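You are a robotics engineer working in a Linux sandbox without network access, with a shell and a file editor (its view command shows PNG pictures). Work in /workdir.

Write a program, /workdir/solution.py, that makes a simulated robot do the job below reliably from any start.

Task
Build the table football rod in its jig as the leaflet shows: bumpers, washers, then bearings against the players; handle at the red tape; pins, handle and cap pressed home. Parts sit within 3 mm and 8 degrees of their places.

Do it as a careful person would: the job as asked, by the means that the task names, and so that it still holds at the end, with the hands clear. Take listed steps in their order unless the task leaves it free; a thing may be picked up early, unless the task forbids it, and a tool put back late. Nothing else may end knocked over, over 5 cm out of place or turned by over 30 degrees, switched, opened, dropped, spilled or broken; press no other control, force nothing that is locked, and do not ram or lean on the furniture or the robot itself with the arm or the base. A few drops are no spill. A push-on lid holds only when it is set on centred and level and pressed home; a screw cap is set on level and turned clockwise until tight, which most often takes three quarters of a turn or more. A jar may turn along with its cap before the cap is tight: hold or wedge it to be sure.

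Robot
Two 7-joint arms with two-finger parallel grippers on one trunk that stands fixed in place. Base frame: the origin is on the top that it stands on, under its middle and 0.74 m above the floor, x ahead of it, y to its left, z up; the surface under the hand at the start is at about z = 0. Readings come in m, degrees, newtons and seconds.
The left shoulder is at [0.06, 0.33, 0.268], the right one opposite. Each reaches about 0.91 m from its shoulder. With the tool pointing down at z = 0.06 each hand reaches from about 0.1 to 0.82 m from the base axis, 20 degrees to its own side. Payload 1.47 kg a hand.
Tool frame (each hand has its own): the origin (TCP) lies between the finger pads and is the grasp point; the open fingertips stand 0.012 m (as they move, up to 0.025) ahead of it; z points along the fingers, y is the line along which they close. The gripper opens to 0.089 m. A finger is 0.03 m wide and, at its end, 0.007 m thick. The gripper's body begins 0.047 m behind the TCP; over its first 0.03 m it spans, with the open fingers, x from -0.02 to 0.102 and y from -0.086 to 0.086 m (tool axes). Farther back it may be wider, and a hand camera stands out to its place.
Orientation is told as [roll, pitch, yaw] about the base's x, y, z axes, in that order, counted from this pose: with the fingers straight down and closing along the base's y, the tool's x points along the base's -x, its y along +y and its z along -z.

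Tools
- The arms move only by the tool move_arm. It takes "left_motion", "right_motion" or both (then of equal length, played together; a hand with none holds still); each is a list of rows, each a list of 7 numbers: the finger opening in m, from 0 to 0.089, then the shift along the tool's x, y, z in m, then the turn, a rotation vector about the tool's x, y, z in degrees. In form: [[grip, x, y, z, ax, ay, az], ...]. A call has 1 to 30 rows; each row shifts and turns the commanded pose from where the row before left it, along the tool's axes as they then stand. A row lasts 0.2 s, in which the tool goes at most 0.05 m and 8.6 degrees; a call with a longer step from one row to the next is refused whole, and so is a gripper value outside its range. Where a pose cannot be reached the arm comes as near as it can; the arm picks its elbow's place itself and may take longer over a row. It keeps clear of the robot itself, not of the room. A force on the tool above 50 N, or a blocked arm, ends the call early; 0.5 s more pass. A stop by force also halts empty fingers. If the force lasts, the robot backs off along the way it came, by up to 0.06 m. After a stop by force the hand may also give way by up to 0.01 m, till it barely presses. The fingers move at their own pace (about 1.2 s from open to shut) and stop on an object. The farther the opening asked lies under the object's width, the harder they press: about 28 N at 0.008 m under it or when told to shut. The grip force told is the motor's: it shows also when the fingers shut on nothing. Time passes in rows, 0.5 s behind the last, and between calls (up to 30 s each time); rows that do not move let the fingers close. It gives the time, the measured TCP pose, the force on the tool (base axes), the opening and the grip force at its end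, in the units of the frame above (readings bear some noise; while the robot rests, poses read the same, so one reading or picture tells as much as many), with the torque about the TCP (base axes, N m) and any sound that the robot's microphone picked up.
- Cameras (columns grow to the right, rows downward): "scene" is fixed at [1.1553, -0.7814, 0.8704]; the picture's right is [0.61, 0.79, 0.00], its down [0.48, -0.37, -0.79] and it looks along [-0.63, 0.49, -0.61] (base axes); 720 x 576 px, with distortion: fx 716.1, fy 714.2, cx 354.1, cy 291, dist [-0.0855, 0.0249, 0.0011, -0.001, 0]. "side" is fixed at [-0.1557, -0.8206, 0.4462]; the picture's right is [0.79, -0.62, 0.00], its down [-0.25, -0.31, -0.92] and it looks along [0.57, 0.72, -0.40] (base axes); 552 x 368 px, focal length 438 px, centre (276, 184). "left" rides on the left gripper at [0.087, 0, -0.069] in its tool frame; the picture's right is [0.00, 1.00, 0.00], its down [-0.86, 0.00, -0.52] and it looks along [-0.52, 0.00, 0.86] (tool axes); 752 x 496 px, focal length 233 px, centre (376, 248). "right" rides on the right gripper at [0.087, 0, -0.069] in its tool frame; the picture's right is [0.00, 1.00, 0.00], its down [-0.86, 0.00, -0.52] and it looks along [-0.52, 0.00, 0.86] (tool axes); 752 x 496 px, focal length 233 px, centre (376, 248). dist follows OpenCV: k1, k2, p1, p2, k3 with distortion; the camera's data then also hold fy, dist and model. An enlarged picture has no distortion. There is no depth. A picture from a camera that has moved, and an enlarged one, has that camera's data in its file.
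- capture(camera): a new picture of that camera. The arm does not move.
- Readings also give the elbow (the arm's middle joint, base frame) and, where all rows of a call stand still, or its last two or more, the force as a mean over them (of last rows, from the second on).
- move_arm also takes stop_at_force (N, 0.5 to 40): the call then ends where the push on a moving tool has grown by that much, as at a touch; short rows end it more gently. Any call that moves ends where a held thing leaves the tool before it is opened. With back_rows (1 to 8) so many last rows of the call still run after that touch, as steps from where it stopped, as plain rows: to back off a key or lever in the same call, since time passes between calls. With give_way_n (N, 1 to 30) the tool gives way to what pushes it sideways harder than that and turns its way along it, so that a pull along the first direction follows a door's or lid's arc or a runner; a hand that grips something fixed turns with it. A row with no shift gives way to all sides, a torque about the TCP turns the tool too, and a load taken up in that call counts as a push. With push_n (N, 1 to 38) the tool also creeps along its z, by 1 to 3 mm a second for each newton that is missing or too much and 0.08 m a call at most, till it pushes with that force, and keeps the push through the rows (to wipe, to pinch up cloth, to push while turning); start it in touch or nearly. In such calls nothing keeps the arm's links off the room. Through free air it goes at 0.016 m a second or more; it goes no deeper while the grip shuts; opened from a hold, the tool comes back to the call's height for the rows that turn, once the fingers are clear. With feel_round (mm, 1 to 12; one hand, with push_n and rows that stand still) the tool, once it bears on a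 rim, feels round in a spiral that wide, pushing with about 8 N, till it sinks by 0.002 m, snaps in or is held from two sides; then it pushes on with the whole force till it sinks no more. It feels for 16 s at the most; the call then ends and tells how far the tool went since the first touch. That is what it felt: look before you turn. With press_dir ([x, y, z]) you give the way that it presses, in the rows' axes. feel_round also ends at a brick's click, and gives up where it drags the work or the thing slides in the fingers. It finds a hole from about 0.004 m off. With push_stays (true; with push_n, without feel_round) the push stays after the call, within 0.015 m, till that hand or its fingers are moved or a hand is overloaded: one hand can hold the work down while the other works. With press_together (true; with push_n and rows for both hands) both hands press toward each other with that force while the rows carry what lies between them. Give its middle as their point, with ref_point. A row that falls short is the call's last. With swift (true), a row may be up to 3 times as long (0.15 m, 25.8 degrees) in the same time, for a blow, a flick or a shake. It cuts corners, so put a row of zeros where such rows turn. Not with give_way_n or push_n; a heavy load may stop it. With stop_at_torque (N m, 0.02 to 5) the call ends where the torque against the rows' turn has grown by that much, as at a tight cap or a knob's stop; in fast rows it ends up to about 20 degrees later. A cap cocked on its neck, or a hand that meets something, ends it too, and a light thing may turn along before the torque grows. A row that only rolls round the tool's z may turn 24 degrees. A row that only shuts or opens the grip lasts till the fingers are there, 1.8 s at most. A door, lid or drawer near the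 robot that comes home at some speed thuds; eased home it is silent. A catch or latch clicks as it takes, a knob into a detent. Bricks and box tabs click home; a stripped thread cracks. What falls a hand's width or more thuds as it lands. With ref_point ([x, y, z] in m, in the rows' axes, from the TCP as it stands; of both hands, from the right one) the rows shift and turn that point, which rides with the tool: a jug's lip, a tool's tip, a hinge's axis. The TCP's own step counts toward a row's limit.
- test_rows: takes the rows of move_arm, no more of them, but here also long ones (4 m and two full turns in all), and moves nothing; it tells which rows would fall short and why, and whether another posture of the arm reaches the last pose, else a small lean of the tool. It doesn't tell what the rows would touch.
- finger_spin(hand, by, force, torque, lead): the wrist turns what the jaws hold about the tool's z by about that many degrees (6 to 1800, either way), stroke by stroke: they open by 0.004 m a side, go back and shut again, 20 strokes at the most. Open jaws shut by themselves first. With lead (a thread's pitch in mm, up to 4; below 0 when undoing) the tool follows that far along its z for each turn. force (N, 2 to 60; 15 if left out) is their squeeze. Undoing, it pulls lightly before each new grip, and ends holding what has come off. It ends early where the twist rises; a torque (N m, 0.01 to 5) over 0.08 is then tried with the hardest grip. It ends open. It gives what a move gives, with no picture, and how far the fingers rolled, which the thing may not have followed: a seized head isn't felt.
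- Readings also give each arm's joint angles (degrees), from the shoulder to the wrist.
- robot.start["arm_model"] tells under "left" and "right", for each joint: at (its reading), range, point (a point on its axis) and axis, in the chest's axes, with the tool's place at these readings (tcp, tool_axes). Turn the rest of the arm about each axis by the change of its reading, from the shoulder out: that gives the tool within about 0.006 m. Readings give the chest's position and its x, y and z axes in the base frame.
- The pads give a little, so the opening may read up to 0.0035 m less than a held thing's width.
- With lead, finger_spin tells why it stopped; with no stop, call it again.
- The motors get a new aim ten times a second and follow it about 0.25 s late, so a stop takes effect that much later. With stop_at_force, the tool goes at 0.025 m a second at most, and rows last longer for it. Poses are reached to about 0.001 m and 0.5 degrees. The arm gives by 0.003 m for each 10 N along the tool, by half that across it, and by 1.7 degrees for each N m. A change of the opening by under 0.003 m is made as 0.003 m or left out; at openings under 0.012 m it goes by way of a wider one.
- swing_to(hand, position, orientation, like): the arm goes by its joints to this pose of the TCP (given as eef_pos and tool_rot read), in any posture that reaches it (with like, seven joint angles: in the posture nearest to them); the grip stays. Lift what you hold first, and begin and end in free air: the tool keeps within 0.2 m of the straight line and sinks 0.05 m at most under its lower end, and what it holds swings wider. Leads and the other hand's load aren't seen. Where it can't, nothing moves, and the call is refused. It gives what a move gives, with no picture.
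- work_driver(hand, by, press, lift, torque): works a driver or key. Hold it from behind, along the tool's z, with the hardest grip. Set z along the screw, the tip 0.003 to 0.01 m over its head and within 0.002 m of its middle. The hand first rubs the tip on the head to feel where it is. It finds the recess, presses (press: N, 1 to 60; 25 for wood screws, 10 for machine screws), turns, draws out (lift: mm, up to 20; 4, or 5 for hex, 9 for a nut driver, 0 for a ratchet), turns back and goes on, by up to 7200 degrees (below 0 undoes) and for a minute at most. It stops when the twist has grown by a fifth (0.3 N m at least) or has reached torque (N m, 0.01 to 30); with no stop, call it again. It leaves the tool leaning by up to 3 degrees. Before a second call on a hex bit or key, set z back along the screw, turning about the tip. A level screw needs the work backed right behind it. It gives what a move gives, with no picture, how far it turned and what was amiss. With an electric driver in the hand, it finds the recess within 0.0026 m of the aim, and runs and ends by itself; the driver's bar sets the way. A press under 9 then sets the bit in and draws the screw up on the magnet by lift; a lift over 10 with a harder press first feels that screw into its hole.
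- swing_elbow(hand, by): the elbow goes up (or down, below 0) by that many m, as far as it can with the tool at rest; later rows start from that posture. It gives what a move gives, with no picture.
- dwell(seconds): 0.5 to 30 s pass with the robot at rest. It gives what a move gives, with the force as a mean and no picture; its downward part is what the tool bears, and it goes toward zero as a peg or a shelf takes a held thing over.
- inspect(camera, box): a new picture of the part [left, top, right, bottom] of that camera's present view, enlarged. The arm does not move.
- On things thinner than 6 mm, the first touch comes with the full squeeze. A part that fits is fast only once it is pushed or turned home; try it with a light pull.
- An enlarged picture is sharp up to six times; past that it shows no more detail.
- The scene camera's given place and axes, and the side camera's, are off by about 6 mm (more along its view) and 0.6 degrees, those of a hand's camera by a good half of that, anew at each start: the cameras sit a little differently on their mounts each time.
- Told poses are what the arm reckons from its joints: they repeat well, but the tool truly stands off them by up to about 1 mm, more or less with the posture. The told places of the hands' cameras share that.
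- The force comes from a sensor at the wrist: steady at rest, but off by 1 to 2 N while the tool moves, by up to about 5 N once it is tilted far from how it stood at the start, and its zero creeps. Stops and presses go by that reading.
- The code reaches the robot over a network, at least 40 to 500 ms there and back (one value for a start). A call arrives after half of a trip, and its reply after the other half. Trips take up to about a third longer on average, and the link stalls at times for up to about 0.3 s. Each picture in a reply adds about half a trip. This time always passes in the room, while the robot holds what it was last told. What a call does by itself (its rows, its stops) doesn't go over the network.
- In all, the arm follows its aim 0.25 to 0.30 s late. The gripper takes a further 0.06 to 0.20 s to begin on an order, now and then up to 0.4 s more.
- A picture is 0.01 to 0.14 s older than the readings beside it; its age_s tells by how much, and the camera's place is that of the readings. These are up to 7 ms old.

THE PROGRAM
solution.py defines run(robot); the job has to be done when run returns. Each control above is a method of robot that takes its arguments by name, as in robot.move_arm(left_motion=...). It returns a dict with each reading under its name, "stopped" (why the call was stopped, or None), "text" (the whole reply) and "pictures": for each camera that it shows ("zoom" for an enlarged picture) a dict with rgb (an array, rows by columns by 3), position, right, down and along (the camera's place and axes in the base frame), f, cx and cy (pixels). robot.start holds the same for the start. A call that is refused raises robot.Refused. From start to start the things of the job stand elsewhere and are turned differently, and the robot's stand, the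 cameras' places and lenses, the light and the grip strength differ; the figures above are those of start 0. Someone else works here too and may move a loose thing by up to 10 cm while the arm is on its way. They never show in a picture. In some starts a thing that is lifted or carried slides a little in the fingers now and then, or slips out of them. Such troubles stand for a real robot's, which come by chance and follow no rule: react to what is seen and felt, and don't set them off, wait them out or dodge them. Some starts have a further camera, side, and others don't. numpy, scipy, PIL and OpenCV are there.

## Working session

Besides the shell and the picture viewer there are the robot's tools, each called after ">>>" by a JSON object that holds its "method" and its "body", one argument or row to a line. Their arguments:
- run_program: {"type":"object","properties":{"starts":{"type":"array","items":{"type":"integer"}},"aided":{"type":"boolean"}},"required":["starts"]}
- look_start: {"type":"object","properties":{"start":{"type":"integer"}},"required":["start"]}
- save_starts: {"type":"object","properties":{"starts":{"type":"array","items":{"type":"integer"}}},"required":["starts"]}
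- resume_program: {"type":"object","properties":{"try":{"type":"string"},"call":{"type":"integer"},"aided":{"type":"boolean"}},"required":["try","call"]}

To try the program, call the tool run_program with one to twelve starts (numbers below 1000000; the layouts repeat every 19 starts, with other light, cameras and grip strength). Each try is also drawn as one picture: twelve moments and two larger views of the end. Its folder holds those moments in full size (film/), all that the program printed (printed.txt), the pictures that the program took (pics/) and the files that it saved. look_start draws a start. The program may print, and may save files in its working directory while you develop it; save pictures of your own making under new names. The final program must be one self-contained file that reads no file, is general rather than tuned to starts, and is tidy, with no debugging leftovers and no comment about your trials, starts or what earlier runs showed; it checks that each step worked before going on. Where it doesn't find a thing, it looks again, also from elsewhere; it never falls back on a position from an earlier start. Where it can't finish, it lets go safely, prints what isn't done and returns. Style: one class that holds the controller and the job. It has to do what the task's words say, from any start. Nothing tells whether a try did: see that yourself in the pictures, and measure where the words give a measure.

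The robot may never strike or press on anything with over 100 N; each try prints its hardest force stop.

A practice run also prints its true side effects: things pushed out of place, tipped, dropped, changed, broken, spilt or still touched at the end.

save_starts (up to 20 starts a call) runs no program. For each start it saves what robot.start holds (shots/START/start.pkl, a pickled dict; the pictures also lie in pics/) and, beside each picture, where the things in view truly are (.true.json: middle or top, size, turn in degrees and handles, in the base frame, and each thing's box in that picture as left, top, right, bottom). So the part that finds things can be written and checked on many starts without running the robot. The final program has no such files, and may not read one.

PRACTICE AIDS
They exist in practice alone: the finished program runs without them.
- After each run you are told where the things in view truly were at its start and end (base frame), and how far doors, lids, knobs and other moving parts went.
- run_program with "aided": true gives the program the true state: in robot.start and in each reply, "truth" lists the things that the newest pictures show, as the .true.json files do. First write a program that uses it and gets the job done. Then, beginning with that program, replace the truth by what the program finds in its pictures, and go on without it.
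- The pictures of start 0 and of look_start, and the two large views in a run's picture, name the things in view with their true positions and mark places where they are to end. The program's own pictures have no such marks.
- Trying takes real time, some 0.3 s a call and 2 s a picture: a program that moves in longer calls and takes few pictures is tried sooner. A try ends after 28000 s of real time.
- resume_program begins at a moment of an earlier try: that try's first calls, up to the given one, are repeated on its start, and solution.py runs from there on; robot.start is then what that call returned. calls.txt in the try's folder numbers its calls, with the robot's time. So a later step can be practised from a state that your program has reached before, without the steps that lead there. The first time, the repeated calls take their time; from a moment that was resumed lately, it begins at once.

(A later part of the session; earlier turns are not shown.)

```bash
cd /workdir && cat src/d_vision.py
```

```text
    def survey(self, stands=STANDS):
        """Pictures of the whole work top, taken by both hands from high up."""
        views = []
        for ahead, aside, pitch in stands:
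            for hand in sorted(HANDS, key=lambda hand: SIDE[hand] * spot(self.pose(hand))[1]):
                self.travel(hand, frame([ahead, SIDE[hand] * aside, 0.30], attitude(180.0, pitch)))
            views += [self.enlarge(hand, [left, 0, left + 440, 290]) for hand in HANDS for left in (0, 312)]
        return views

    def screw_views(self, hand):
        """Pictures of the jig's screws from all round."""
        jig, views = self.all_of("jig")[0], []
        self.park(OTHER[hand])
        for along, yaw, slant, distance in ((0, 180, 0, 0.22), (1, 90, 25, 0.2), (-1, 90, -10, 0.2),
                                            (0, 180, 30, 0.27), (-1, 270, 25, 0.2), (1, 270, -10, 0.2)):
            point = placed(jig.pose, SCREWS.mean(0) + Y * along * SCREWS[:, 1].max())
            self.travel(hand, self.viewpoint(hand, point, distance, yaw, slant))
            views.append(self.snap(hand, point, 0.15 if along else 0.22))
        return views

    def calibrate(self, views):
        """Finds the jig's place, how each camera sits on its hand and how far each arm is off."""
        jig, seen = self.all_of("jig")[0], []
        for view in views:
            for screw in SCREWS:
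                pose = jig.pose @ frame(screw)
                if in_view(view, spot(pose), 25.0):
                    pose = search(view, "screw", [pose], 0.012)[0]
                    pose, mark = fit([view], "screw", pose, (3, 3, 0, 0, 0, 0), reach=0.002)
                    if mark > FAIR:
                        seen.append((view, screw, project(view, spot(pose))))
        if min(sum(view.hand == hand for view, _, _ in seen) for hand in HANDS) < 6:
            raise Trouble("the jig's screws were not seen")
        sigma = np.array([0.02, 0.02, 0, 0, 0, 0.03] + ([0.0035] * 3 + [0.007] * 3 + [0.0006, 0.0006, 0.001]) * 2)

        def unpack(values):
            jig_error, *errors = np.split(values * sigma, [6, 15])
            return (jig.pose @ twist(jig_error), {hand: twist(error[:6]) for hand, error in zip(HANDS, errors)},
                    {hand: error[6:] for hand, error in zip(HANDS, errors)})

        def misses(values):
            pose, mount_error, bias = unpack(values)
            rows = [values]
            for view, screw, pixel in seen:
                local = placed(inverse(view.pose @ mount_error[view.hand]), placed(pose, screw) + bias[view.hand])
                rows.append((local[:2] - (pixel - view.centre) * local[2] / view.f) / 0.0003)
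            return np.concatenate(rows)

        values = least_squares(misses, np.zeros(len(sigma)), loss="soft_l1", f_scale=2.0).x
        values = least_squares(misses, values, loss="cauchy", f_scale=2.5).x
        jig.pose, self.mount_error, self.bias = unpack(values)
        self.aim = {hand: shifted(self.aim[hand], -self.bias[hand]) for hand in HANDS}

    # ------------------------------------------------------------------ finding things

    def all_of(self, kind):
        return [thing for thing in self.things if thing.kind == kind]

    def scenery(self, point, reach, skip=()):
        """The known pieces round a point."""
        return [(pose, part) for pose, part in self.pieces(skip) if np.linalg.norm(gap_to(pose, part, point)) < reach]

    def ground(self, point):
        """The height of the board or of the table under a point."""
        boards = [(thing.pose, DRAWINGS[thing.kind][0]) for thing in self.all_of("jig") + self.all_of("tray")]
        return max([0.0] + [part.high[2] for pose, part in boards if not gap_to(pose, part, point)[:2].any()])

    def resting(self, kind, pose):
        """The pose after a lying pin's shank has sunk onto the table or onto the edge of a board."""
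        if kind != "pin" or upright(pose):
            return pose
        level, lengths = frame(spot(pose), level_axes(pose)), np.linspace(0.008, 0.032, 9)
        rises = [self.ground(point) + 0.002 - spot(pose)[2] for point in placed(level, np.outer(lengths, X))]
        return level @ frame(axes=turn(Y, -np.degrees(np.arctan2(rises, lengths)).max()))

    def turnings(self, kind, pose, point, turns):
        return [self.resting(kind, trial) for trial in turned_about(pose, point, np.array(turns))]

    def taken(self, point, kind, skip):
        """Whether a patch at this point belongs to a thing that is known already."""
        skip = list(skip) + ([] if kind in FIXTURES else self.all_of("jig") + self.all_of("tray"))
        skip += self.all_of("rod") if kind == "rest" else []
        return any(np.linalg.norm(gap_to(pose, part, [*point[:2], placed(pose, part.middle)[2]])) < 0.002
                   for pose, part in self.walls + self.pieces(skip))

    def has_room(self, kind, pose, skip):
        """Whether a part could lie so without being inside another thing."""
        skip = list(skip) + self.all_of("leaflet") + (self.all_of("tray") if kind in IN_TRAY else [])
        return self.clearance(corners_of(kind, pose)[None], 0.0, skip)[0] > -0.0025

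    def match(self, views, kind, lie, place, skip=()):
        """Fits a thing that lies so to the patch at a place. Returns its pose and a mark."""
        span, step, reach = SWEEPS.get(kind, (180.0, 12.0, 0.0075))
        corners = corners_of(kind)
        lying = shifted(lie, -placed(lie, np.array(KIT[kind].patch) * MM) * [1, 1, 0])
        foot = frame([*place[:2], 0.0 if kind in FIXTURES else self.ground(place)])
        scenery = self.scenery(spot(foot @ lying), np.linalg.norm(corners, axis=1).max() + 0.05, skip)

        def merit(view):
            steepness = unit(spot(view.pose) - place)[2]
            return in_view(view, place, 15.0) * (0.1 + in_view(view, placed(foot @ lying, corners)).mean()) * steepness

        stands = {}
        for view in sorted(filter(merit, views), key=merit, reverse=True):
            stands.setdefault(tuple(spot(view.pose).round(2)), view)
        views = list(stands.values())[:3]
        views = [view for view in views if merit(view) > 0.6 * merit(views[0])]
        best = foot @ lying, 0.0
        for view in views[:2]:
            pose = search(view, kind, self.turnings(kind, foot @ lying, place, np.arange(-span, span, step)), reach, scenery)[0]
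            turns = self.turnings(kind, pose, placed(pose, np.array(KIT[kind].patch) * MM), (0.0, -0.4 * step, 0.4 * step))
            pose = search(view, kind, turns, max(0.0045, reach / 5), scenery)[0]
            spread = (reach / 2 / MM, reach / 2 / MM, 0, 0, 0, step / 2)
            result = fit([view] if kind == "jig" else views, kind, pose, spread, scenery, reach=max(0.003, reach / 4))
            best = max(best, result, key=lambda result: result[1])
            if not FAIR / 3 < best[1] < KIT[kind].sure:
                break
        return best

    def detect(self, views, kind, lie, count, skip=()):
        """Marks and poses for up to so many things of a kind that lie so in the views, besides the known ones."""
        entry = KIT[kind]
        height = placed(lie, np.array(entry.patch) * MM)[2] + (0.003 if kind in IN_TRAY else 0.0)
        size = 1.8 * DRAWINGS[kind][0].high[1:] if upright(lie) else np.array(entry.size) * MM
        places = [placed(tray.pose, [x * MM, y * MM, height + 0.003]) for tray in self.all_of("tray")
                  for nest, x, y, _, _ in NESTS if nest == kind]
        places += list(patches(views, entry.colours, size, height, self.table))
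        peaks = (place for place in places if not self.taken(place, kind, skip))
        found = []
        for _, place in zip(range(4 + 6 * count), peaks):
            pose, mark = self.match(views, kind, lie, place, skip)
            if mark > entry.sure / 2 and (kind in FIXTURES or self.has_room(kind, pose, skip)):
                found = sorted(found + [(mark, pose)], key=lambda result: -result[0])
                found = [(mark, pose) for index, (mark, pose) in enumerate(found) if not any(
                    np.linalg.norm(spot(pose) - spot(other)) < max(size) for _, other in found[:index])]
            if sum(mark > entry.sure for mark, _ in found) >= count:
                break
        return found[:count]

    def note(self, views, kinds):
        """Adds the things of these kinds that the views show and that are not known yet."""
        for kind in kinds:
            known = len(self.all_of(kind))
            if known < KIT[kind].count:
                for number, (mark, pose) in enumerate(self.detect(views, kind, LIES[kind], KIT[kind].count - known), known + 1):
                    self.things.append(SimpleNamespace(name=f"{kind} {number}", kind=kind, pose=LIES[kind], fitted=False,
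                                                       doubtful=mark < KIT[kind].sure and kind in GRIPS))
                    self.update(self.things[-1], pose)

    def overlook(self, point, distance, span, yaws=YAWS, slants=SLANTS):
        """A picture from above a point, in a list that is empty where no hand gets there."""
        hand = self.visit(point, distance, yaws, slants)
        return [self.snap(hand, point, span)] if hand else []

    def sweep(self):
        """Closer pictures of the whole work top, piece by piece."""
        return [view for index, aside in enumerate(np.arange(-0.54, 0.55, 0.18))
                for ahead in (0.16, 0.36, 0.54)[::1 if index % 2 else -1]
                for view in self.overlook(np.array([ahead, aside, 0.0]), 0.26, 0.3)]

    def take_stock(self):
        """Finds the jig, calibrates the cameras on it, and finds everything else."""
        views = self.survey()
        self.table = table_top(views)
        self.note(views, ["jig"])
        if not self.things:
            views += self.survey(OTHER_STANDS)
            self.note(views, ["jig"])
        if not self.things:
            raise Trouble("the jig was not found")
        self.calibrate([view for hand in HANDS for view in self.screw_views(hand)])
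        for view in views:
            view.pose = shifted(view.pose @ self.mount_error[view.hand], -self.bias[view.hand])
        self.note(views, KIT)
        for look in (lambda: self.survey(OTHER_STANDS), self.sweep):
            if self.missing():
                self.note(look(), KIT)
        if self.missing():
            raise Trouble("not found: " + ", ".join(self.missing()))
        for thing in self.things:
            if thing.doubtful:
                self.find_again(thing)

    def missing(self):
        return [kind for kind in KIT if kind not in ("pin block", "rest", "dish") and len(self.all_of(kind)) < KIT[kind].count]

    def find_again(self, thing):
        """Looks for a thing that is not where it was, nearby and then all over, and checks finds from close by."""
        kind, last, refuted = thing.kind, spot(thing.pose) * [1, 1, 0], []
        lies = [LIES[kind]] + ([UPENDED[kind]] if kind in UPENDED else [])
        thing.fitted = False
        for look in (lambda: self.overlook(last, 0.28, 0.34), self.survey, lambda: self.survey(OTHER_STANDS), self.sweep):
            views = look()
            finds = [find for lie in lies for find in self.detect(views, kind, lie, 2 + len(refuted), [thing])]
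            for first_mark, pose in sorted(finds, key=lambda find: -find[0])[:3 + len(refuted)]:
                place = placed(pose, np.array(KIT[kind].patch) * MM)
                if all(np.linalg.norm(place - other) > 0.02 for other in refuted):
                    close = self.overlook(place, 0.19, 2 * extent(kind)[1] + 0.06)
                    pose, mark = max((self.match(close, kind, lie, place, [thing]) for lie in lies), key=lambda find: find[1])
                    if mark > np.clip(1.3 - first_mark / KIT[kind].sure, 0.55, 0.75) * KIT[kind].sure:
                        self.update(thing, pose)
                        return
                    refuted.append(place)
        raise Trouble(f"the {kind} was not found again")

    def update(self, thing, pose):
        """A part that looks alike from both ends is taken to point about as before, or down."""
        if thing.kind in (*IN_TRAY, "chest") and axis(pose, 0) @ (axis(thing.pose, 0) - 0.3 * Z) < 0:
            pose = pose @ END_FOR_END
        thing.pose = pose

    # ------------------------------------------------------------------ close looks

    def in_the_way(self, thing):
        """The pieces round a thing and in the hands, which may hide it or lie behind it."""
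        middle, radius = extent(thing.kind)
        return self.scenery(placed(thing.pose, middle), radius + 0.04, [thing]) + [
            (self.held_pose(hand), part) for hand in HANDS if self.held[hand] for part in DRAWINGS[self.held[hand][0].kind]]

    def measure(self, view, thing, spread, turns=(0.0,), reach=0.009):
        """Corrects a thing's pose by a close view. Returns False if it is not about where it should be."""
        middle, scenery = placed(thing.pose, extent(thing.kind)[0]), self.in_the_way(thing)
        axes = np.eye(3) if upright(thing.pose) else level_axes(thing.pose)
        plane = axes[:, 0], axes[:, 1] * (spread[1] >= spread[0] / 2)
        found = search(view, thing.kind, self.turnings(thing.kind, thing.pose, middle, turns), reach, scenery, plane)[0]
        pose, mark = max((fit([view], thing.kind, pose, spread, scenery, axes, 0.002) for pose in (thing.pose, found)),
                         key=lambda result: result[1])
        if mark > 0.6 * KIT[thing.kind].sure:
            thing.pose = pose
        return mark > 0.6 * KIT[thing.kind].sure

    def look_at(self, hand, thing, spread, turns=(0.0,), reach=0.009):
        middle, radius = extent(thing.kind)
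        return self.measure(self.snap(hand, placed(thing.pose, middle), 2 * radius + 0.035), thing, spread, turns, reach)

    def confirm(self, hand, thing, spread, reach=0.009):
        """Whether a thing is about where it should be, seen from here or else from elsewhere. If not, it is sought."""
        if hand and self.look_at(hand, thing, spread, reach=reach):
            return True
        for slant in (0.0, 30.0):
            hand = self.visit(spot(thing.pose), 0.19, slants=(slant,))
            if hand and self.look_at(hand, thing, spread, reach=reach):
                return True
        self.find_again(thing)
        return False

    def look_in_hand(self, hand, toward=None):
        """Measures how the held thing sits in the fingers. Returns the view, which may take in a point too,
        or None if the thing has slid too far to be measured."""
        thing, tool, pose = self.held[hand][0], self.pose(hand), self.held_pose(hand)
        middle, radius = extent(thing.kind)
        middle = placed(pose, middle)
        toward = middle if toward is None else toward
        view = self.snap(hand, (middle + toward) / 2, 2 * radius + 0.025 + np.linalg.norm(toward - middle) / 2)
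        scenery = self.scenery(middle, radius + 0.1)
        pinch = placed(tool, Z * (tip_reach(self.width(hand)) - 0.005))
        firm = fit([view], thing.kind, pose, (1.2, 0.3, 1.2, 0.3, 1.5, 0.7), scenery, tool[:3, :3], 0.002)
        pivots = float(not upright(pose))
        turns = np.unique(np.array([0.0, -7.0, 7.0, -14.0, 14.0, -24.0, 24.0]) * pivots)
        slid = search(view, thing.kind, turned_about(pose, pinch, turns, axis(tool, 1)), 0.009, scenery, (Z, np.zeros(3)))[0]
        slid = fit([view], thing.kind, slid, (2, 0.3, 3 * pivots, 0.3, 6 * pivots, 1), scenery, tool[:3, :3], 0.003)
        shown = [mark * len(outline(view, thing.kind, pose, scenery).points) for pose, mark in (firm, slid)]
        found, mark = slid if slid[1] > firm[1] + 0.08 and shown[1] > shown[0] else firm
        if mark < (FAIR if thing.kind == "pin" else 1.75 * FAIR):
            return None
        self.held[hand] = thing, inverse(found) @ tool
        return None if apart(found @ inverse(pose) @ frame(pinch), frame(pinch), 0.0045, 9.0) else view
```

```bash
cd /workdir && cat src/e_handling.py
```

```text
    # ------------------------------------------------------------------ taking and setting down

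    def grasps(self, thing):
        """Ways to hold a thing: the tool's pose in its frame, its width there, and a demerit."""
        ways, level = [], turn(Z, heading(axis(thing.pose, 1)) - 90.0)
        ground = min(self.ground(spot(thing.pose)), max(0.0, spot(thing.pose)[2] - spot(LIES[thing.kind])[2] + 0.001))
        grips = UPENDED_GRIPS if upright(thing.pose) else GRIPS
        for yaw, width, (along, height), depth, floor, pitches, aside, demerit in grips[thing.kind]:
            middle = spot(thing.pose) + (axis(thing.pose, 0) * along + Z * height) * MM
            rolls = (0, -10, 10) if demerit and depth > 0 else (0,)
            for side, pitch, roll, offset in product((0.0, 180.0), pitches, rolls, {0, -aside, aside}):
                axes = level @ attitude(yaw + side, pitch, roll)
                pose = frame(middle - axes @ [offset * MM, 0.0, tip_reach(width * MM) - depth * MM], axes)
                corners = [(x, y * (width / 2 + 8) * MM, tip_reach(width * MM) - z) for x, z in FINGERTIP for y in (-1, 1)]
                lift = max(0.0, ground + floor * MM - placed(pose, corners)[:, 2].min())
                if lift <= 0.7 * max(depth, 0) * MM:
                    ways.append(SimpleNamespace(
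                        pose=inverse(thing.pose) @ shifted(pose, Z * lift), width=width * MM, exact=not demerit,
                        demerit=demerit + abs(pitch - pitches[0]) / 250 + (abs(offset) + abs(roll)) / 150))
        return ways

    def marks(self, thing, ways, poses, gap, skip=()):
        """Marks for holding a thing at some poses, by hand, pose and way to hold it."""
        marks = np.zeros((len(HANDS), len(poses), len(ways)))
        for width in {way.width for way in ways}:
            chosen = [index for index, way in enumerate(ways) if way.width == width]
            tools = (np.asarray(poses)[:, None] @ np.array([ways[index].pose for index in chosen])).reshape(-1, 4, 4)
            for row, hand in enumerate(HANDS):
                low = self.rate(hand, tools, width + gap, (thing, *skip))
                high = (self.postures(hand, shifted(tools, Z * HOVER))[1] - 3.0) / 10.0
                mark = np.minimum(low, high)
                marks[row][:, chosen] = (mark * (1.0 - 0.5 * axis(tools, 1)[:, 2] ** 2 * (mark > 0))).reshape(len(poses), -1)
        return marks - [way.demerit for way in ways] * (marks > 0) * marks

    def open_places(self, thing):
        """Poses on open table, away from where the rod is to go, at which a thing can be put down."""
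        ground = level_grid(0.012)[70:250:10, 150:-150:10].reshape(-1, 3)
        free = np.minimum(self.clearance(ground[:, None], 0.0, (thing,), enough=0.1),
                          np.abs(placed(inverse(self.all_of("jig")[0].pose), ground)[:, 0]) - 0.02)
        merit = np.minimum(free - extent(thing.kind)[1], 0.045) - 0.03 * np.abs(ground[:, 1])
        lie = LIES[thing.kind]
        if thing.kind in UPENDED and upright(thing.pose):
            lie = frame(spot(UPENDED[thing.kind]), thing.pose[:3, :3])
        poses = []
        for _ in range(3):
            place = ground[merit.argmax()] * [1, 1, 0]
            merit[np.linalg.norm(ground - place, axis=1) < 0.15] = -1.0
            centred = shifted(lie, -extent(thing.kind)[0] * [1, 1, 0])
            poses += list(frame(place, turn(Z, np.arange(0.0, 360.0, 30.0))) @ centred)
        return np.array(poses)

    def plan(self, thing, goals, skip=(), aside=False):
        """Picks a hand, a way to hold the thing and a goal; or a place on the way, if none suits."""
        def best(ways, here, there, goals, direct):
            both = np.minimum(here, there) + 0.1 * (here + there) * (np.minimum(here, there) > 0)
            both *= (0.9 + 0.1 * axis(goals, 0) @ axis(thing.pose, 0))[:, None] if thing.kind in IN_TRAY else 1.0
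            row, goal, way = np.unravel_index(np.argmax(both), both.shape)
            return SimpleNamespace(thing=thing, hand=HANDS[row], way=ways[way], goal=goals[goal], direct=direct,
                                   mark=both.max())

        ways = self.grasps(thing)
        exact = [way for way in ways if way.exact]
        if not exact:
            return SimpleNamespace(thing=thing, direct=False, mark=0.0)
        there = self.marks(thing, exact, goals, 0.004, skip)
        direct = best(exact, self.marks(thing, exact, [thing.pose], 0.005), there, goals, True)
        if direct.mark > 0.5 and not aside:
            return direct
        here = self.marks(thing, ways, [thing.pose], 0.005)
        places = self.open_places(thing)
        onward = np.minimum(self.marks(thing, exact, places, 0.012), there.max(1, keepdims=True)).max((0, 2))
        chosen = np.argsort(-here.max((0, 1)))[:8]
        ways = [ways[index] for index in chosen]
        down = np.minimum(self.marks(thing, ways, places, 0.008), onward[:, None])
        staged = best(ways, here[:, :, chosen], down, places, False)
        return staged if aside or direct.mark <= 0 or staged.mark > 1.3 * direct.mark + 0.15 else direct

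    def pick(self, hand, thing, way):
        """Takes a thing and lifts it. Returns False if it has to be planned anew."""
        self.park(OTHER[hand])
        planned = thing.pose
        gap = max((0.02, 0.014, 0.009, 0.005), key=lambda gap: gap + self.rate(
            hand, (planned @ way.pose)[None], way.width + gap, (thing,), 0.003)[0])
        self.set_grip(hand, max(way.width + gap, 0.024))
        self.travel(hand, shifted(planned @ way.pose, Z * HOVER))
        turns = [0.0, -8.0, 8.0] + ([180.0, 172.0, 188.0] if thing.kind == "pin" else [])
        if not self.look_at(hand, thing, (3, 3, 0, 0, 0, 6), turns):
            self.find_again(thing)
            return False
        tool = thing.pose @ way.pose
        if angle_between(thing.pose, planned) > 15 or self.rate(hand, tool[None], way.width + gap, (thing,))[0] <= 0:
            return False
        self.opening[hand] = way.width + gap
        self.settle(hand, shifted(tool, Z * 0.03))
        if self.shift(hand, -Z * 0.012, step=0.004, stop_at_force=4.0):
            self.settle(hand, shifted(tool, Z * 0.018))
            self.shift(hand, -Z * 0.018, step=0.003, rest=1, stop_at_force=4.0)
        if spot(self.pose(hand))[2] > spot(tool)[2] + 0.002:
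            self.setbacks += [(either, pose, 0.3) for either in HANDS for pose in (tool, tool @ END_FOR_END)]
            self.shift(hand, Z * HOVER)
            return False
        self.settle(hand, tool)
        self.set_grip(hand, way.width - SQUEEZE.get(thing.kind, 0.008))
        if abs(self.width(hand) - way.width) > 0.0045:
            self.setbacks.append((hand, tool, 0.6))
            self.release(hand, way.width + gap)
            return False
        self.held[hand] = thing, inverse(thing.pose) @ tool @ frame(spot(inverse(tool) @ self.pose(hand)) * [1, 0, 1])
        self.shift(hand, Z * 0.012, step=0.006)
        self.shift(hand, Z * (HOVER - 0.012), step=0.02)
        return True

    def release(self, hand, opening):
        """Opens the fingers and lifts the hand."""
        if self.held[hand]:
            self.held[hand][0].pose = self.held_pose(hand)
        self.held[hand] = None
        self.set_grip(hand, opening)
        self.shift(hand, Z * 0.015, step=0.008)
        self.shift(hand, Z * (HOVER - 0.015))

    def carry(self, hand, pose, toward=None):
        """Brings the held thing to a pose in free air and returns a view of it. If it has slid, it is set down."""
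        self.travel(hand, pose @ self.held[hand][1])
        view = self.look_in_hand(hand, toward)
        if view is None:
            raise Lost(self.put_aside(hand))
        return view

    def bring(self, hand, pose):
        """Moves the held thing to a pose nearby, on a way that should be free."""
        tool = pose @ self.held[hand][1]
        if not self.move(hand, tool, step=0.005, stop_at_force=5.0):
            self.setbacks.append((hand, tool, 0.3))
            self.shift(hand, Z * HOVER)
            raise Blocked("something is in the way of a part")
        self.settle(hand, tool)

    def feel_down(self, hand, goal, force=3.0):
        """Lowers the held thing to a goal's height, or till it touches. Returns how far above it it stays."""
        def above():
            return spot(self.held_pose(hand))[2] - spot(goal)[2]

        self.shift(hand, -Z * (above() + 0.002), step=0.0015, rest=1, stop_at_force=force)
        return above()

    def ease_off(self, hand):
        """Stops pressing down, so that the fingers do not drag the thing along as they open."""
        self.move(hand, shifted(self.pose(hand), Z * 0.0005))

    def put_down(self, hand, pose):
        """Sets the held thing on the table, however it has come to sit in the fingers."""
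        thing, grasp = self.held[hand]
        self.travel(hand, shifted(pose, Z * HOVER) @ grasp)
        doubt = 0.008 if self.look_in_hand(hand) else 0.028
        self.shift(hand, Z * (doubt - corners_of(thing.kind, self.held_pose(hand))[:, 2].min()), step=0.02)
        self.shift(hand, -Z * (doubt + 0.004), step=0.0015, rest=1, stop_at_force=2.0)
        self.ease_off(hand)
        self.release(hand, self.width(hand) + 0.012)
        thing.pose = shifted(pose, (spot(thing.pose) - spot(pose)) * [1, 1, 0])

    def put_aside(self, hand):
        """Sets the held thing on the best open place, and returns it."""
        thing, grasp = self.held[hand]
        places = self.open_places(thing)
        self.put_down(hand, places[self.rate(hand, places @ grasp, self.opening[hand] + 0.02).argmax()])
        return thing

    def handiest(self, stages, opening, skip, hands=HANDS):
        """The hand, and the first pose of the series, that suit best all along; and their mark."""
        options = []
        for hand in hands:
            marks = np.min([self.rate(hand, poses, opening, skip) for poses in stages], 0)
            effort = np.abs(self.postures(hand, stages[0])[0] - self.joints(hand)).max(1) / 1000
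            effort += np.linalg.norm(spot(stages[0]) - self.shoulder[hand], axis=1) + 2.0 * (1.0 + axis(stages[0], 2)[:, 2])
            best = np.argmax(marks - effort)
            options.append((marks[best] - effort[best], hand, stages[0][best], marks[best]))
        return max(options, key=lambda option: option[0])[1:]

    def plan_shove(self, thing, push):
        """How shut fingers can best move a thing over the ground, and a mark. A part is dragged by its top, and
        a pin rolls at half the fingers' pace as it goes sideways. Anything else is pushed from behind."""
        way, corners, start = unit(push), corners_of(thing.kind, thing.pose), spot(thing.pose)
        if thing.kind in GRIPS:
            along, across, _ = level_axes(thing.pose).T
            radius = DRAWINGS["pin"][0].high[2] * (thing.kind == "pin")
            slack = across * (push @ across) * (radius > 0)
            middle = np.append(start[:2], corners[:, 2].max() - radius) - slack / 2
            tools = np.array([frame(middle, turn(along, lean) @ attitude(heading(along) + yaw))
                              @ frame([x, y, -radius - tip_reach(0.0)]) for lean, yaw, x, y in product(
                                  (0, -12, 12) if radius else (0,), range(0, 360, 30), (0, -0.007, 0.007), (0, -0.004, 0.004))])
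        else:
            slack = way * 0.004
            behind = start + way * (((corners - start) @ way).min() - FINGER_EDGE) - slack + Z * 0.007
            tools = np.array([frame(behind, attitude(heading(way) + yaw, pitch, roll)) @ frame(-Z * tip_reach(0.0))
                              for yaw, pitch, roll in product((0, 180), LEANS[:3], LEANS[:3])])
        stages = [shifted(tools, offset) for offset in (*np.linspace(0.0, push + slack, 5), Z * HOVER)]
        hand, tool, mark = self.handiest(stages, 0.0, [thing])
        return SimpleNamespace(hand=hand, tool=tool, push=push, stroke=push + slack, mark=mark)

    def can_slide(self, thing, push):
        swept = corners_of(thing.kind, thing.pose) + np.linspace(0.0, 1.0, 12)[:, None, None] * push
        free = self.clearance(swept, 0.0, [thing])
        return free.min() > min(free[0], 0.0) - 0.001

    def shove(self, thing, plan):
        hand, before = plan.hand, thing.pose
        self.park(OTHER[hand])
        self.set_grip(hand, 0.0)
        self.travel(hand, shifted(plan.tool, Z * HOVER))
        self.settle(hand, shifted(plan.tool, Z * 0.035))
        arrived = self.move(hand, shifted(plan.tool, Z * 0.004), step=0.005, stop_at_force=4.0)
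        if arrived and thing.kind in GRIPS:
            self.shift(hand, -Z * 0.008, step=0.001, stop_at_force=2.5)
            self.shift(hand, plan.stroke, step=0.003, push_n=4.0, press_dir=(-self.aim[hand][2, :3]).tolist())
        elif arrived:
            self.shift(hand, -Z * 0.004)
            self.shift(hand, plan.stroke, step=0.003, stop_at_force=5.0)
            self.shift(hand, -unit(plan.stroke) * 0.003)
        self.shift(hand, Z * HOVER)
        self.set_grip(hand, 0.04)
        self.find_again(thing)
        if not apart(before, thing.pose, 0.004, 15.0):
            self.setbacks.append((hand, plan.tool, 0.3))

    def openness(self, thing, pushes):
        """The share of the space round a thing that is empty, after each of some pushes."""
        half = DRAWINGS[thing.kind][0].high[1]
        rings = [(*point, height) for more, height in ((0.005, 0.004), (0.011, 0.004), (0.018, 0.008), (0.028, 0.018))
                 for point in circle(half + more, 24)]
        points = spot(thing.pose) * [1, 1, 0] + Z * self.ground(spot(thing.pose)) + pushes[:, None] + rings
        return (self.clearance(points.reshape(-1, 1, 3), 0.0, [thing]) > 0).reshape(len(pushes), -1).mean(1)

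    def free(self, thing):
        """Drags a part that is hard to take to where it has more room. Returns False if there is no way to."""
        if thing.kind in IN_TRAY:
            return False
        asides = (0, -6, 6, -12, 12) if thing.kind == "pin" else (0, -20, 20, -40, 40)
        pushes = np.array(list(product((0, -15, 15, -30, 30, -50, 50, -75, 75), asides, [0]))) @ level_axes(thing.pose).T * MM
        pushes = pushes[[self.can_slide(thing, push) for push in pushes]]
        room = self.openness(thing, pushes)
        gains = room - room[0] - 0.02 - np.linalg.norm(pushes, axis=1)
        best = SimpleNamespace(mark=0.0)
        for index in np.argsort(-gains)[:min(8, np.sum(gains > 0))]:
            best = max(best, self.plan_shove(thing, pushes[index]), key=lambda plan: plan.mark)
            if best.mark > FAIR:
                break
        if best.mark > 0:
            self.shove(thing, best)
        return best.mark > 0

    def loose(self, kind):
        return [thing for thing in self.all_of(kind) if not thing.fitted]

    def fetch(self, things, goals, skip=(), aside=False):
        """Gets one of some things into a hand that can bring it to one of the goals; or only lays it on open table."""
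        setbacks = len(self.setbacks)
        for _ in range(12):
            plans = [self.plan(thing, goals, skip, aside) for thing in things]
            plan = max(plans, key=lambda plan: plan.mark + 0.5 * plan.direct * (plan.mark > FAIR))
            if plan.mark < (TIGHT if len(self.setbacks) == setbacks else 3 * TIGHT):
                before = plan.thing.pose
                self.find_again(plan.thing)
                if apart(before, plan.thing.pose, 0.005, 10.0) or self.free(plan.thing):
                    continue
                plan = self.plan(plan.thing, goals, skip, aside)
            if plan.mark <= 0:
                break
            if self.pick(plan.hand, plan.thing, plan.way):
                if not plan.direct:
                    self.put_down(plan.hand, plan.goal)
                if plan.direct or aside:
                    return plan.hand, plan.thing, plan.goal
        if not aside:
            raise Trouble(f"a {things[0].kind} could not be taken")
```

```bash
cd /workdir && cat src/c_motion.py
```

```text
class Trouble(Exception):
    """The job cannot go on. Its argument says why."""


class Lost(Exception):
    """A thing has left the fingers. Its argument is that thing."""


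class Blocked(Exception):
    """An arm did not get to where it was sent."""


class RodBuilder:
    """Drives the robot and does the job. Lengths are in m, angles in degrees, forces in N."""

    def __init__(self, robot):
        self.robot = robot
        self.state = robot.start
        self.arms = robot.start["arm_model"]
        self.chest = np.array(robot.start["chest position"])
        self.bias = {hand: np.zeros(3) for hand in HANDS}
        self.aim = {hand: self.pose(hand) for hand in HANDS}
        self.opening = {hand: min(MAX_OPENING, self.width(hand)) for hand in HANDS}
        self.shoulder = {hand: self.chest + self.arms[hand]["point"][0] for hand in HANDS}
        self.mount, self.lens = {}, {}
        for hand in HANDS:
            picture = robot.start["pictures"][hand]
            tool = frame(spot(self.pose(hand)), np.array(self.arms[hand]["tool_axes"]).T)
            self.mount[hand] = inverse(tool) @ told_pose(picture)
            self.lens[hand] = picture["f"], np.array([picture["cx"], picture["cy"]]), picture["rgb"].shape[1::-1]
        self.mount_error = {hand: np.eye(4) for hand in HANDS}
        self.things = []
        self.table = None
        self.held = {hand: None for hand in HANDS}
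        self.snaps = 0
        self.setbacks = []
        self.walls = [(frame(self.chest * [1, 1, 0]), block("grey", 45, 45, (0, 600)))]
        self.walls += [(frame(self.shoulder[hand] * [1, 1, 0], turn(Z, yaw)), block("white", half, half, (0, top)))
                       for hand in HANDS for yaw in (0.0, 30.0, 60.0) for half, top in ((45, 330), (52, 12))]

    # ------------------------------------------------------------------ readings

    def read(self, reply):
        self.state = reply
        self.snaps += sum(line.count("snap") for line in reply["text"].splitlines() if line.startswith("heard"))

    def pose(self, hand):
        roll, pitch, yaw = self.state[hand + "_tool_rot"]
        return frame(self.state[hand + "_eef_pos"] - self.bias[hand], attitude(yaw, pitch, roll))

    def joints(self, hand):
        return np.array(self.state[hand + "_joint angles"], float)

    def width(self, hand):
        return self.state[hand + "_grip_width"]

    def force(self, hand):
        return np.array(self.state[hand + "_contact_force"])

    def held_pose(self, hand):
        return self.pose(hand) @ inverse(self.held[hand][1])

    def mind_hold(self):
        """Fingers that reach the opening asked for hold nothing."""
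        for hand in HANDS:
            if self.held[hand] and self.width(hand) < self.opening[hand] + 0.0007:
                thing = self.held[hand][0]
                thing.pose, self.held[hand] = self.held_pose(hand), None
                raise Lost(thing)

    # ------------------------------------------------------------------ kinematics and clearance

    def chain(self, hand, angles):
        """The tool's poses, and each joint's point and axis, for rows of joint angles."""
        arm = self.arms[hand]
        pose = frame(np.tile(self.chest, (len(angles), 1)))
        points, spins = [], []
        for point, spin, change in zip(arm["point"], arm["axis"], (angles - arm["at"]).T):
            points.append(placed(pose, [point])[:, 0])
            spins.append(pose[:, :3, :3] @ unit(spin))
            swing = turn(spin, change)
            pose = pose @ frame(point - swing @ point, swing)
        tool = Rotation.from_matrix(np.array(arm["tool_axes"]).T).as_matrix()
        return pose @ frame(arm["tcp"], tool), np.stack(points, 1), np.stack(spins, 1)

    def postures(self, hand, poses, seeds=None):
        """Joint angles with the elbow up for tool poses, and the degrees left to the nearest stop."""
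        if seeds is None:
            seeds = np.tile([0.0, 0.0, 0.0, 125.0, 0.0, 55.0, 0.0], (len(poses), 1))
            wrist = spot(poses) - 0.2 * axis(poses, 2) - self.shoulder[hand]
            seeds[:, 0] = heading(wrist) * self.arms[hand]["axis"][0][2]
            tool, _, spins = self.chain(hand, seeds)
            across = np.einsum("ni,ni->n", np.cross(axis(tool, 1), axis(poses, 1)), spins[:, 6])
            seeds[:, 6] = np.degrees(np.arctan2(across, np.einsum("ni,ni->n", axis(tool, 1), axis(poses, 1))))
        angles = np.array(seeds, float)
        low, high = np.array(self.arms[hand]["range"]).T
        for _ in range(30):
            tool, points, spins = self.chain(hand, angles)
            tilt = Rotation.from_matrix(poses[:, :3, :3] @ tool[:, :3, :3].swapaxes(1, 2)).as_rotvec()
            error = np.hstack([spot(poses) - spot(tool), 0.3 * tilt])
            lever = np.concatenate([np.cross(spins, spot(tool)[:, None] - points), 0.3 * spins], 2)
            solver = lever @ np.linalg.inv(lever.swapaxes(1, 2) @ lever + 1e-4 * np.eye(6))
            wish = np.radians(angles) * [0, 0, -0.5, 0, 0, 0, 0]
            rest = error - np.einsum("nji,nj->ni", lever, wish)
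            step = wish + np.einsum("nji,ni->nj", solver, rest)
            angles += np.degrees(step / np.maximum(1.0, np.abs(step).max(1, keepdims=True) / 0.4))
            angles[:, 6] = wrap(angles[:, 6])
            angles[:, :6] = np.clip(angles[:, :6], low[:6], high[:6])
        spare = np.minimum(angles - low, high - angles)
        spare[:, 3] = np.minimum(spare[:, 3], angles[:, 3] - 25.0)
        return angles, np.where(np.linalg.norm(error, axis=1) < 0.002, spare.min(1), -90.0)

    def pieces(self, skip=()):
        """The pieces of all known things that no hand holds, each with its thing's pose."""
        skip = [thing.name for thing in skip] + [held[0].name for held in self.held.values() if held]
        return [(thing.pose, part) for thing in self.things if thing.name not in skip for part in DRAWINGS[thing.kind]]

    def clearance(self, clouds, room, skip=(), enough=0.03):
        """How much more than its room each cloud of points keeps from the things in the room."""
        least = np.full(len(clouds), enough)
        reach = enough + np.max(room)
        low, high = clouds.min(1) - reach, clouds.max(1) + reach
        for pose, part in self.walls + self.pieces(skip):
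            middle, half = placed(pose, part.middle), np.abs(pose[:3, :3]) @ (part.high - part.middle)
            near = ((middle + half > low) & (middle - half < high)).all(1)
            if part.solid and near.any():
                local = (clouds[near] - spot(pose)) @ pose[:3, :3]
                outside = np.maximum(part.low - local, local - part.high)
                distance = np.sqrt((np.maximum(outside, 0.0) ** 2).sum(2)) + np.minimum(outside.max(2), 0.0)
                if part.radius:
                    distance = np.maximum(distance, np.linalg.norm((local - part.middle)[..., 1:], axis=2) - part.radius)
                elif len(part.planes) == 5:
                    distance = np.maximum(distance, (local @ part.planes[:, :3].T + part.planes[:, 3]).max(2))
                least[near] = np.minimum(least[near], (distance - room).min(1))
        return least

    def arm_clearance(self, hand, angles, opening, skip=(), load=()):
        """The same for the forearm, the hand and points that the hand carries, with the table and the parked arm."""
        tool, points, spins = self.chain(hand, angles)
        local, room = hand_cloud(opening)
        local = np.concatenate([local, np.reshape(load, (-1, 3))])
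        room = np.concatenate([room, np.zeros(len(load))])
        elbow, wrist, flange = points[:, 3], points[:, 5], spot(tool) - 0.24 * axis(tool, 2)
        links = [elbow + (wrist - elbow) * share for share in np.linspace(0.3, 1.0, 7)]
        links += [flange, flange + 0.05 * axis(tool, 2), flange + 0.09 * axis(tool, 2)]
        clouds = np.concatenate([placed(tool, local), np.stack(links, 1)], 1)
        room = np.concatenate([room, np.full(len(links), 0.058)])
        over_table = (clouds[:, :, 2] - room)[:, room > 0].min(1)
        aside = clouds - self.shoulder[OTHER[hand]]
        aside -= np.maximum(aside[..., 2:], 0.0) * [-0.3, SIDE[hand] * 0.67, 0.0]
        from_other = (np.linalg.norm(aside[..., :2], axis=2) - room).min(1) - ARM_ROOM
        return np.min([self.clearance(clouds, room, skip), over_table, from_other], 0)

    def rate(self, hand, poses, opening, skip=(), ample=0.006):
        """Marks tool poses, with the way down to them, from 1 (roomy and well in reach) to below 0 (not possible)."""
        angles, spare = self.postures(hand, poses)
        marks = np.minimum((spare - 4.0) / 14.0, 1.0)
        able = marks > 0
        if able.any():
            free, (cloud, room) = self.arm_clearance(hand, angles[able], opening, skip), hand_cloud(opening)
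            for rise in DESCENT:
                clouds = placed(poses[able][free > 0], cloud) + Z * rise
                free[free > 0] = np.minimum(free[free > 0], self.clearance(clouds, room, skip, ample))
            free = np.minimum(free / ample, 1.0)
            marks[able] = np.minimum(marks[able], free) * 0.8 + 0.1 * (marks[able] + free) * (free > 0)
        for pose, share in (setback[1:] for setback in self.setbacks if setback[0] == hand):
            alike = (np.linalg.norm((spot(poses) - spot(pose)) * [1, 1, 0.4], axis=1) < 0.035) & (
                (poses[:, :3, :3] * pose[:3, :3]).sum((1, 2)) > 2.9)
            marks[alike & (marks > 0)] *= share
        return marks

    # ------------------------------------------------------------------ moves

    def rows(self, hand, goal, step, least=1):
        """Rows that lead from the present aim to a pose along a straight line."""
        change = inverse(self.aim[hand]) @ goal
        spin = Rotation.from_matrix(change[:3, :3]).as_rotvec(degrees=True)
        count = int(np.ceil(max(least, np.linalg.norm(spot(change)) / step, np.linalg.norm(spin) / 8.0)))
        shifts = Rotation.from_rotvec(-np.outer(np.arange(count) / count, spin), degrees=True).apply(spot(change)) / count
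        return [[self.opening[hand], *map(float, shift), *map(float, spin / count)] for shift in shifts]

    def still(self, hand, count=1):
        return [[self.opening[hand]] + [0.0] * 6] * count

    def play(self, motions, **options):
        """Plays the rows of one or both hands. Returns False if they did not run to their end."""
        length = max(len(rows) for rows in motions.values())
        motions = {hand: rows + self.still(hand, length - len(rows)) for hand, rows in motions.items()}
        for start in range(0, length, 30):
            part = {hand: rows[start:start + 30] for hand, rows in motions.items()}
            self.read(self.robot.move_arm(**{hand + "_motion": rows for hand, rows in part.items()}, **options))
            cut = bool(self.state["stopped"]) or "out of reach" in self.state["text"]
            missed = []
            for hand, rows in part.items():
                before = after = self.aim[hand]
                for row in rows:
                    after = after @ twist([*row[1:4], *np.radians(row[4:])])
                way = spot(after) - spot(before)
                if f"{hand} hand out of reach" in self.state["text"] and apart(after, self.pose(hand), 0.003, 3.0):
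                    missed.append((hand, after, 0.0))
                if cut and "on the row's line" in self.state["text"] and np.linalg.norm(way) > 1e-6:
                    after = shifted(before, unit(way) * ((spot(self.pose(hand)) - spot(before)) @ unit(way)))
                elif cut or "push_n" in options or "give_way_n" in options:
                    after = self.pose(hand)
                slack = 0.004 + 3 * GIVE * np.linalg.norm(self.force(hand))
                self.aim[hand] = after if np.linalg.norm(spot(after) - spot(self.pose(hand))) < slack else self.pose(hand)
            self.mind_hold()
            if missed:
                self.setbacks += missed
                raise Blocked("a pose is out of reach")
            if cut:
                return False
        return True

    def move_all(self, poses, step=0.02, rest=0, **options):
        """Moves one hand or both to their poses, so that they arrive together."""
        count = max(len(self.rows(hand, pose, step)) for hand, pose in poses.items())
        return self.play({hand: self.rows(hand, pose, step, count) + self.still(hand, rest) for hand, pose in poses.items()},
                         **options)

    def move(self, hand, pose, step=0.04, **options):
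        return self.move_all({hand: pose}, step, **options)

    def shift(self, hand, offset, **options):
        return self.move(hand, shifted(self.aim[hand], offset), **options)

    def shift_both(self, offset, **options):
        return self.move_all({hand: shifted(self.aim[hand], offset) for hand in HANDS}, **options)

    def press(self, goals, ways, force, snaps=1):
        """Pushes tools on along their ways in short steps, in line with their goals and keeping pace with each
        other, till all bear the force or so many snaps are heard. Eases off, and returns how short they stayed."""
        zero, snaps = {hand: self.force(hand) for hand in goals}, self.snaps + snaps
        for _ in range(50):
            errors = {hand: spot(goal) - spot(self.pose(hand)) for hand, goal in goals.items()}
            short = {hand: errors[hand] @ ways[hand] for hand in goals}
            felt = {hand: self.force(hand) - zero[hand] for hand in goals}
            least = min(-felt[hand] @ ways[hand] for hand in goals)
            if least > force - 1.0 or self.snaps >= snaps or np.mean(list(short.values())) < -0.006:
                break
            steps = {hand: 0.75 * GIVE * (ways[hand] * min(force + 1.0, least + 5.0) + felt[hand])
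                     + 0.5 * (errors[hand] - ways[hand] * short[hand]) for hand in goals}
            if not self.move_all({hand: shifted(self.aim[hand], steps[hand]) for hand in goals}):
                break
        self.move_all({hand: shifted(self.pose(hand), -ways[hand] * 0.003) for hand in goals}, step=0.0005)
        self.move_all({hand: shifted(self.aim[hand], -ways[hand] * 0.007) for hand in goals}, step=0.004)
        return short

    def settle(self, hand, pose, within=0.0005):
        """Moves to a pose and takes out what the joints' friction leaves of the way."""
        self.move(hand, pose, step=0.02, rest=1)
        for _ in range(6):
            error = spot(pose) - spot(self.pose(hand))
            if np.linalg.norm(error) < within or np.linalg.norm(error) > 0.004:
                break
            self.shift(hand, error * 0.5)

    def set_grip(self, hand, opening):
        self.opening[hand] = float(np.clip(opening, 0.0, MAX_OPENING))
        self.play({hand: self.still(hand)})

    def grip_both(self, opening):
        self.opening = {hand: opening for hand in HANDS}
        self.play({hand: self.still(hand) for hand in HANDS})

    def swing(self, hand, pose, angles):
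        roll, pitch, yaw = Rotation.from_matrix(pose[:3, :3] @ np.diag([-1.0, 1.0, -1.0])).as_euler("xyz", degrees=True)
        try:
            self.read(self.robot.swing_to(hand=hand, position=(spot(pose) + self.bias[hand]).tolist(),
                                          orientation=[roll, pitch, yaw], like=angles.tolist()))
        except self.robot.Refused:
            return self.move(hand, pose)
        self.aim[hand] = self.pose(hand) if self.state["stopped"] else pose
        self.mind_hold()
        return not self.state["stopped"]

    def glide(self, hand, pose, angles):
        """A slow hop, so that a load that slips out is not flung away. A posture that strays is set right after it."""
        setbacks = self.setbacks[:]
        try:
            if not self.move(hand, pose, step=0.018):
                return False
        except Blocked:
            self.setbacks = setbacks
            return self.swing(hand, pose, angles)
        return np.abs(self.joints(hand) - angles).max() < 15.0 or self.swing(hand, pose, angles)

    def route(self, hand, goal):
        """Postures that lead to a goal posture with the arm and its load clear of the room."""
        ends = np.array([self.joints(hand), goal])
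        poses = self.chain(hand, ends)[0]
        load = ()
        if self.held[hand]:
            thing, grasp = self.held[hand]
            load = placed(inverse(grasp), np.concatenate([lattice(part.low, part.high, 0.03)
                                                          for part in DRAWINGS[thing.kind] if part.solid]))
        wanted = min(0.02, self.arm_clearance(hand, ends, self.opening[hand], load=load).min() - 0.002)
        best = -np.inf, None
        for rise, hub in ((0, 0), (0, 0.12), (0.04, 0), (0.04, 0.16), (0.1, 0), (0.08, 0.22), (0.15, 0.3)):
            stops = list(ends)
            if rise:
                raised, spare = self.postures(hand, shifted(poses, Z * rise), ends)
                stops[1:1] = list(raised[spare > 0])
            if hub:
                middle = ends.mean(0)[None]
                pose = self.chain(hand, middle)[0]
                outward = (spot(pose)[0] - self.shoulder[hand]) * [1, 1, 0]
                pose[0, :3, 3] += unit(outward) * (np.clip(np.linalg.norm(outward), 0.27, 0.42) - np.linalg.norm(outward))
                pose[0, 2, 3] = max(hub, spot(poses)[:, 2].mean())
                middle, spare = self.postures(hand, pose, middle)
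                stops[len(stops) // 2:len(stops) // 2] = list(middle[spare > 0])
            way = np.concatenate([np.linspace(a, b, 3 + int(np.abs(b - a).max() / 4)) for a, b in zip(stops, stops[1:])])
            free = self.arm_clearance(hand, way, self.opening[hand], load=load).min()
            if free > best[0]:
                best = free, stops
            if free >= wanted:
                break
        return best[1]

    def travel(self, hand, pose):
        """Goes through free air to a pose, by the joints, in hops that stay near a checked path."""
        stops = self.route(hand, self.postures(hand, pose[None])[0][0])
        hop, span = (self.glide, LOADED_HOP) if self.held[hand] else (self.swing, FREE_HOP)
        hops = []
        for first, last in zip(stops, stops[1:]):
            count = int(np.ceil(np.max(np.abs(last - first) / span)))
            hops += list(np.linspace(first, last, max(count, 1) + 1)[1:])
        try:
            for angles, via in zip(hops, [*self.chain(hand, np.array(hops))[0][:-1], pose]):
                if not hop(hand, via, angles):
                    raise Blocked("an arm was stopped on its way")
        except Blocked:
            self.setbacks.append((hand, pose, 0.0))
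            raise
        self.play({hand: self.still(hand)})

    def park(self, hand):
        pose = frame(self.shoulder[hand] * [1, 1, 0] + [0.12, SIDE[hand] * 0.27, 0.27], attitude(180 + SIDE[hand] * 60))
        if apart(self.pose(hand), pose, 0.02, 10.0):
            self.travel(hand, pose)

    # ------------------------------------------------------------------ cameras

    def camera(self, hand, pose=None):
        """The whole view that the hand's camera has with the tool at a pose, without a picture."""
        f, centre, size = self.lens[hand]
        pose = self.pose(hand) if pose is None else pose
        return SimpleNamespace(f=f, centre=centre - 0.5, size=np.array(size, float),
                               pose=pose @ self.mount[hand] @ self.mount_error[hand])

    def enlarge(self, hand, box):
        picture = self.robot.inspect(camera=hand, box=[int(round(edge)) for edge in box])["pictures"]["zoom"]
        pose = shifted(told_pose(picture) @ self.mount_error[hand], -self.bias[hand])
        return make_view(picture, pose, [(self.pose(hand), part) for part in finger_pieces(self.width(hand))], hand)

    def snap(self, hand, point, span):
        """An enlarged picture of a region, span wide, round a point."""
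        camera = self.camera(hand)
        depth = max((point - spot(camera.pose)) @ axis(camera.pose, 2), 0.03)
        half = np.minimum(max(40.0, camera.f * span / depth / 2), camera.size / 2)
        middle = np.clip(project(camera, point), half, camera.size - half)
        return self.enlarge(hand, [*(middle - half), *(middle + half)])

    def viewpoint(self, hand, point, distance, yaw, slant=0.0):
        """Tool poses whose camera sees a point from this far, slant degrees off the plumb line."""
        axes = attitude(yaw, 12.0 - slant)
        line = axes @ turn(Y, -12.0) @ Z
        return frame(point - line * distance - axes @ spot(self.mount[hand]), axes)

    def visit(self, point, distance, yaws=YAWS, slants=SLANTS):
        """Brings the camera of the hand that suits best over a point; from other sides or from farther off
        only where it must. Returns that hand, or None."""
        stands = [(distance, yaw, slant, 0.1 * rank) for rank, slant in enumerate(slants) for yaw in yaws]
        stands += [(distance + more, yaw, slant, 0.6 + 2.0 * more + slant / 300)
                   for more, slant, yaw in product((0.0, 0.07), SLANTS, YAWS)]
        options = []
        for hand in HANDS:
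            poses = np.array([self.viewpoint(hand, point, *stand[:3]) for stand in stands])
            effort = np.abs(self.postures(hand, poses)[0] - self.joints(hand)).max(1) / 1000
            marks = self.rate(hand, poses, self.opening[hand], ample=0.02)
            options += [(mark - cost - stand[3], hand, pose)
                        for mark, cost, stand, pose in zip(marks, effort, stands, poses) if mark > 0]
        if not options:
            return None
        _, hand, pose = max(options, key=lambda option: option[0])
        self.park(OTHER[hand])
        try:
            self.travel(hand, pose)
        except Blocked:
            return self.visit(point, distance, yaws, slants)
        return hand
```

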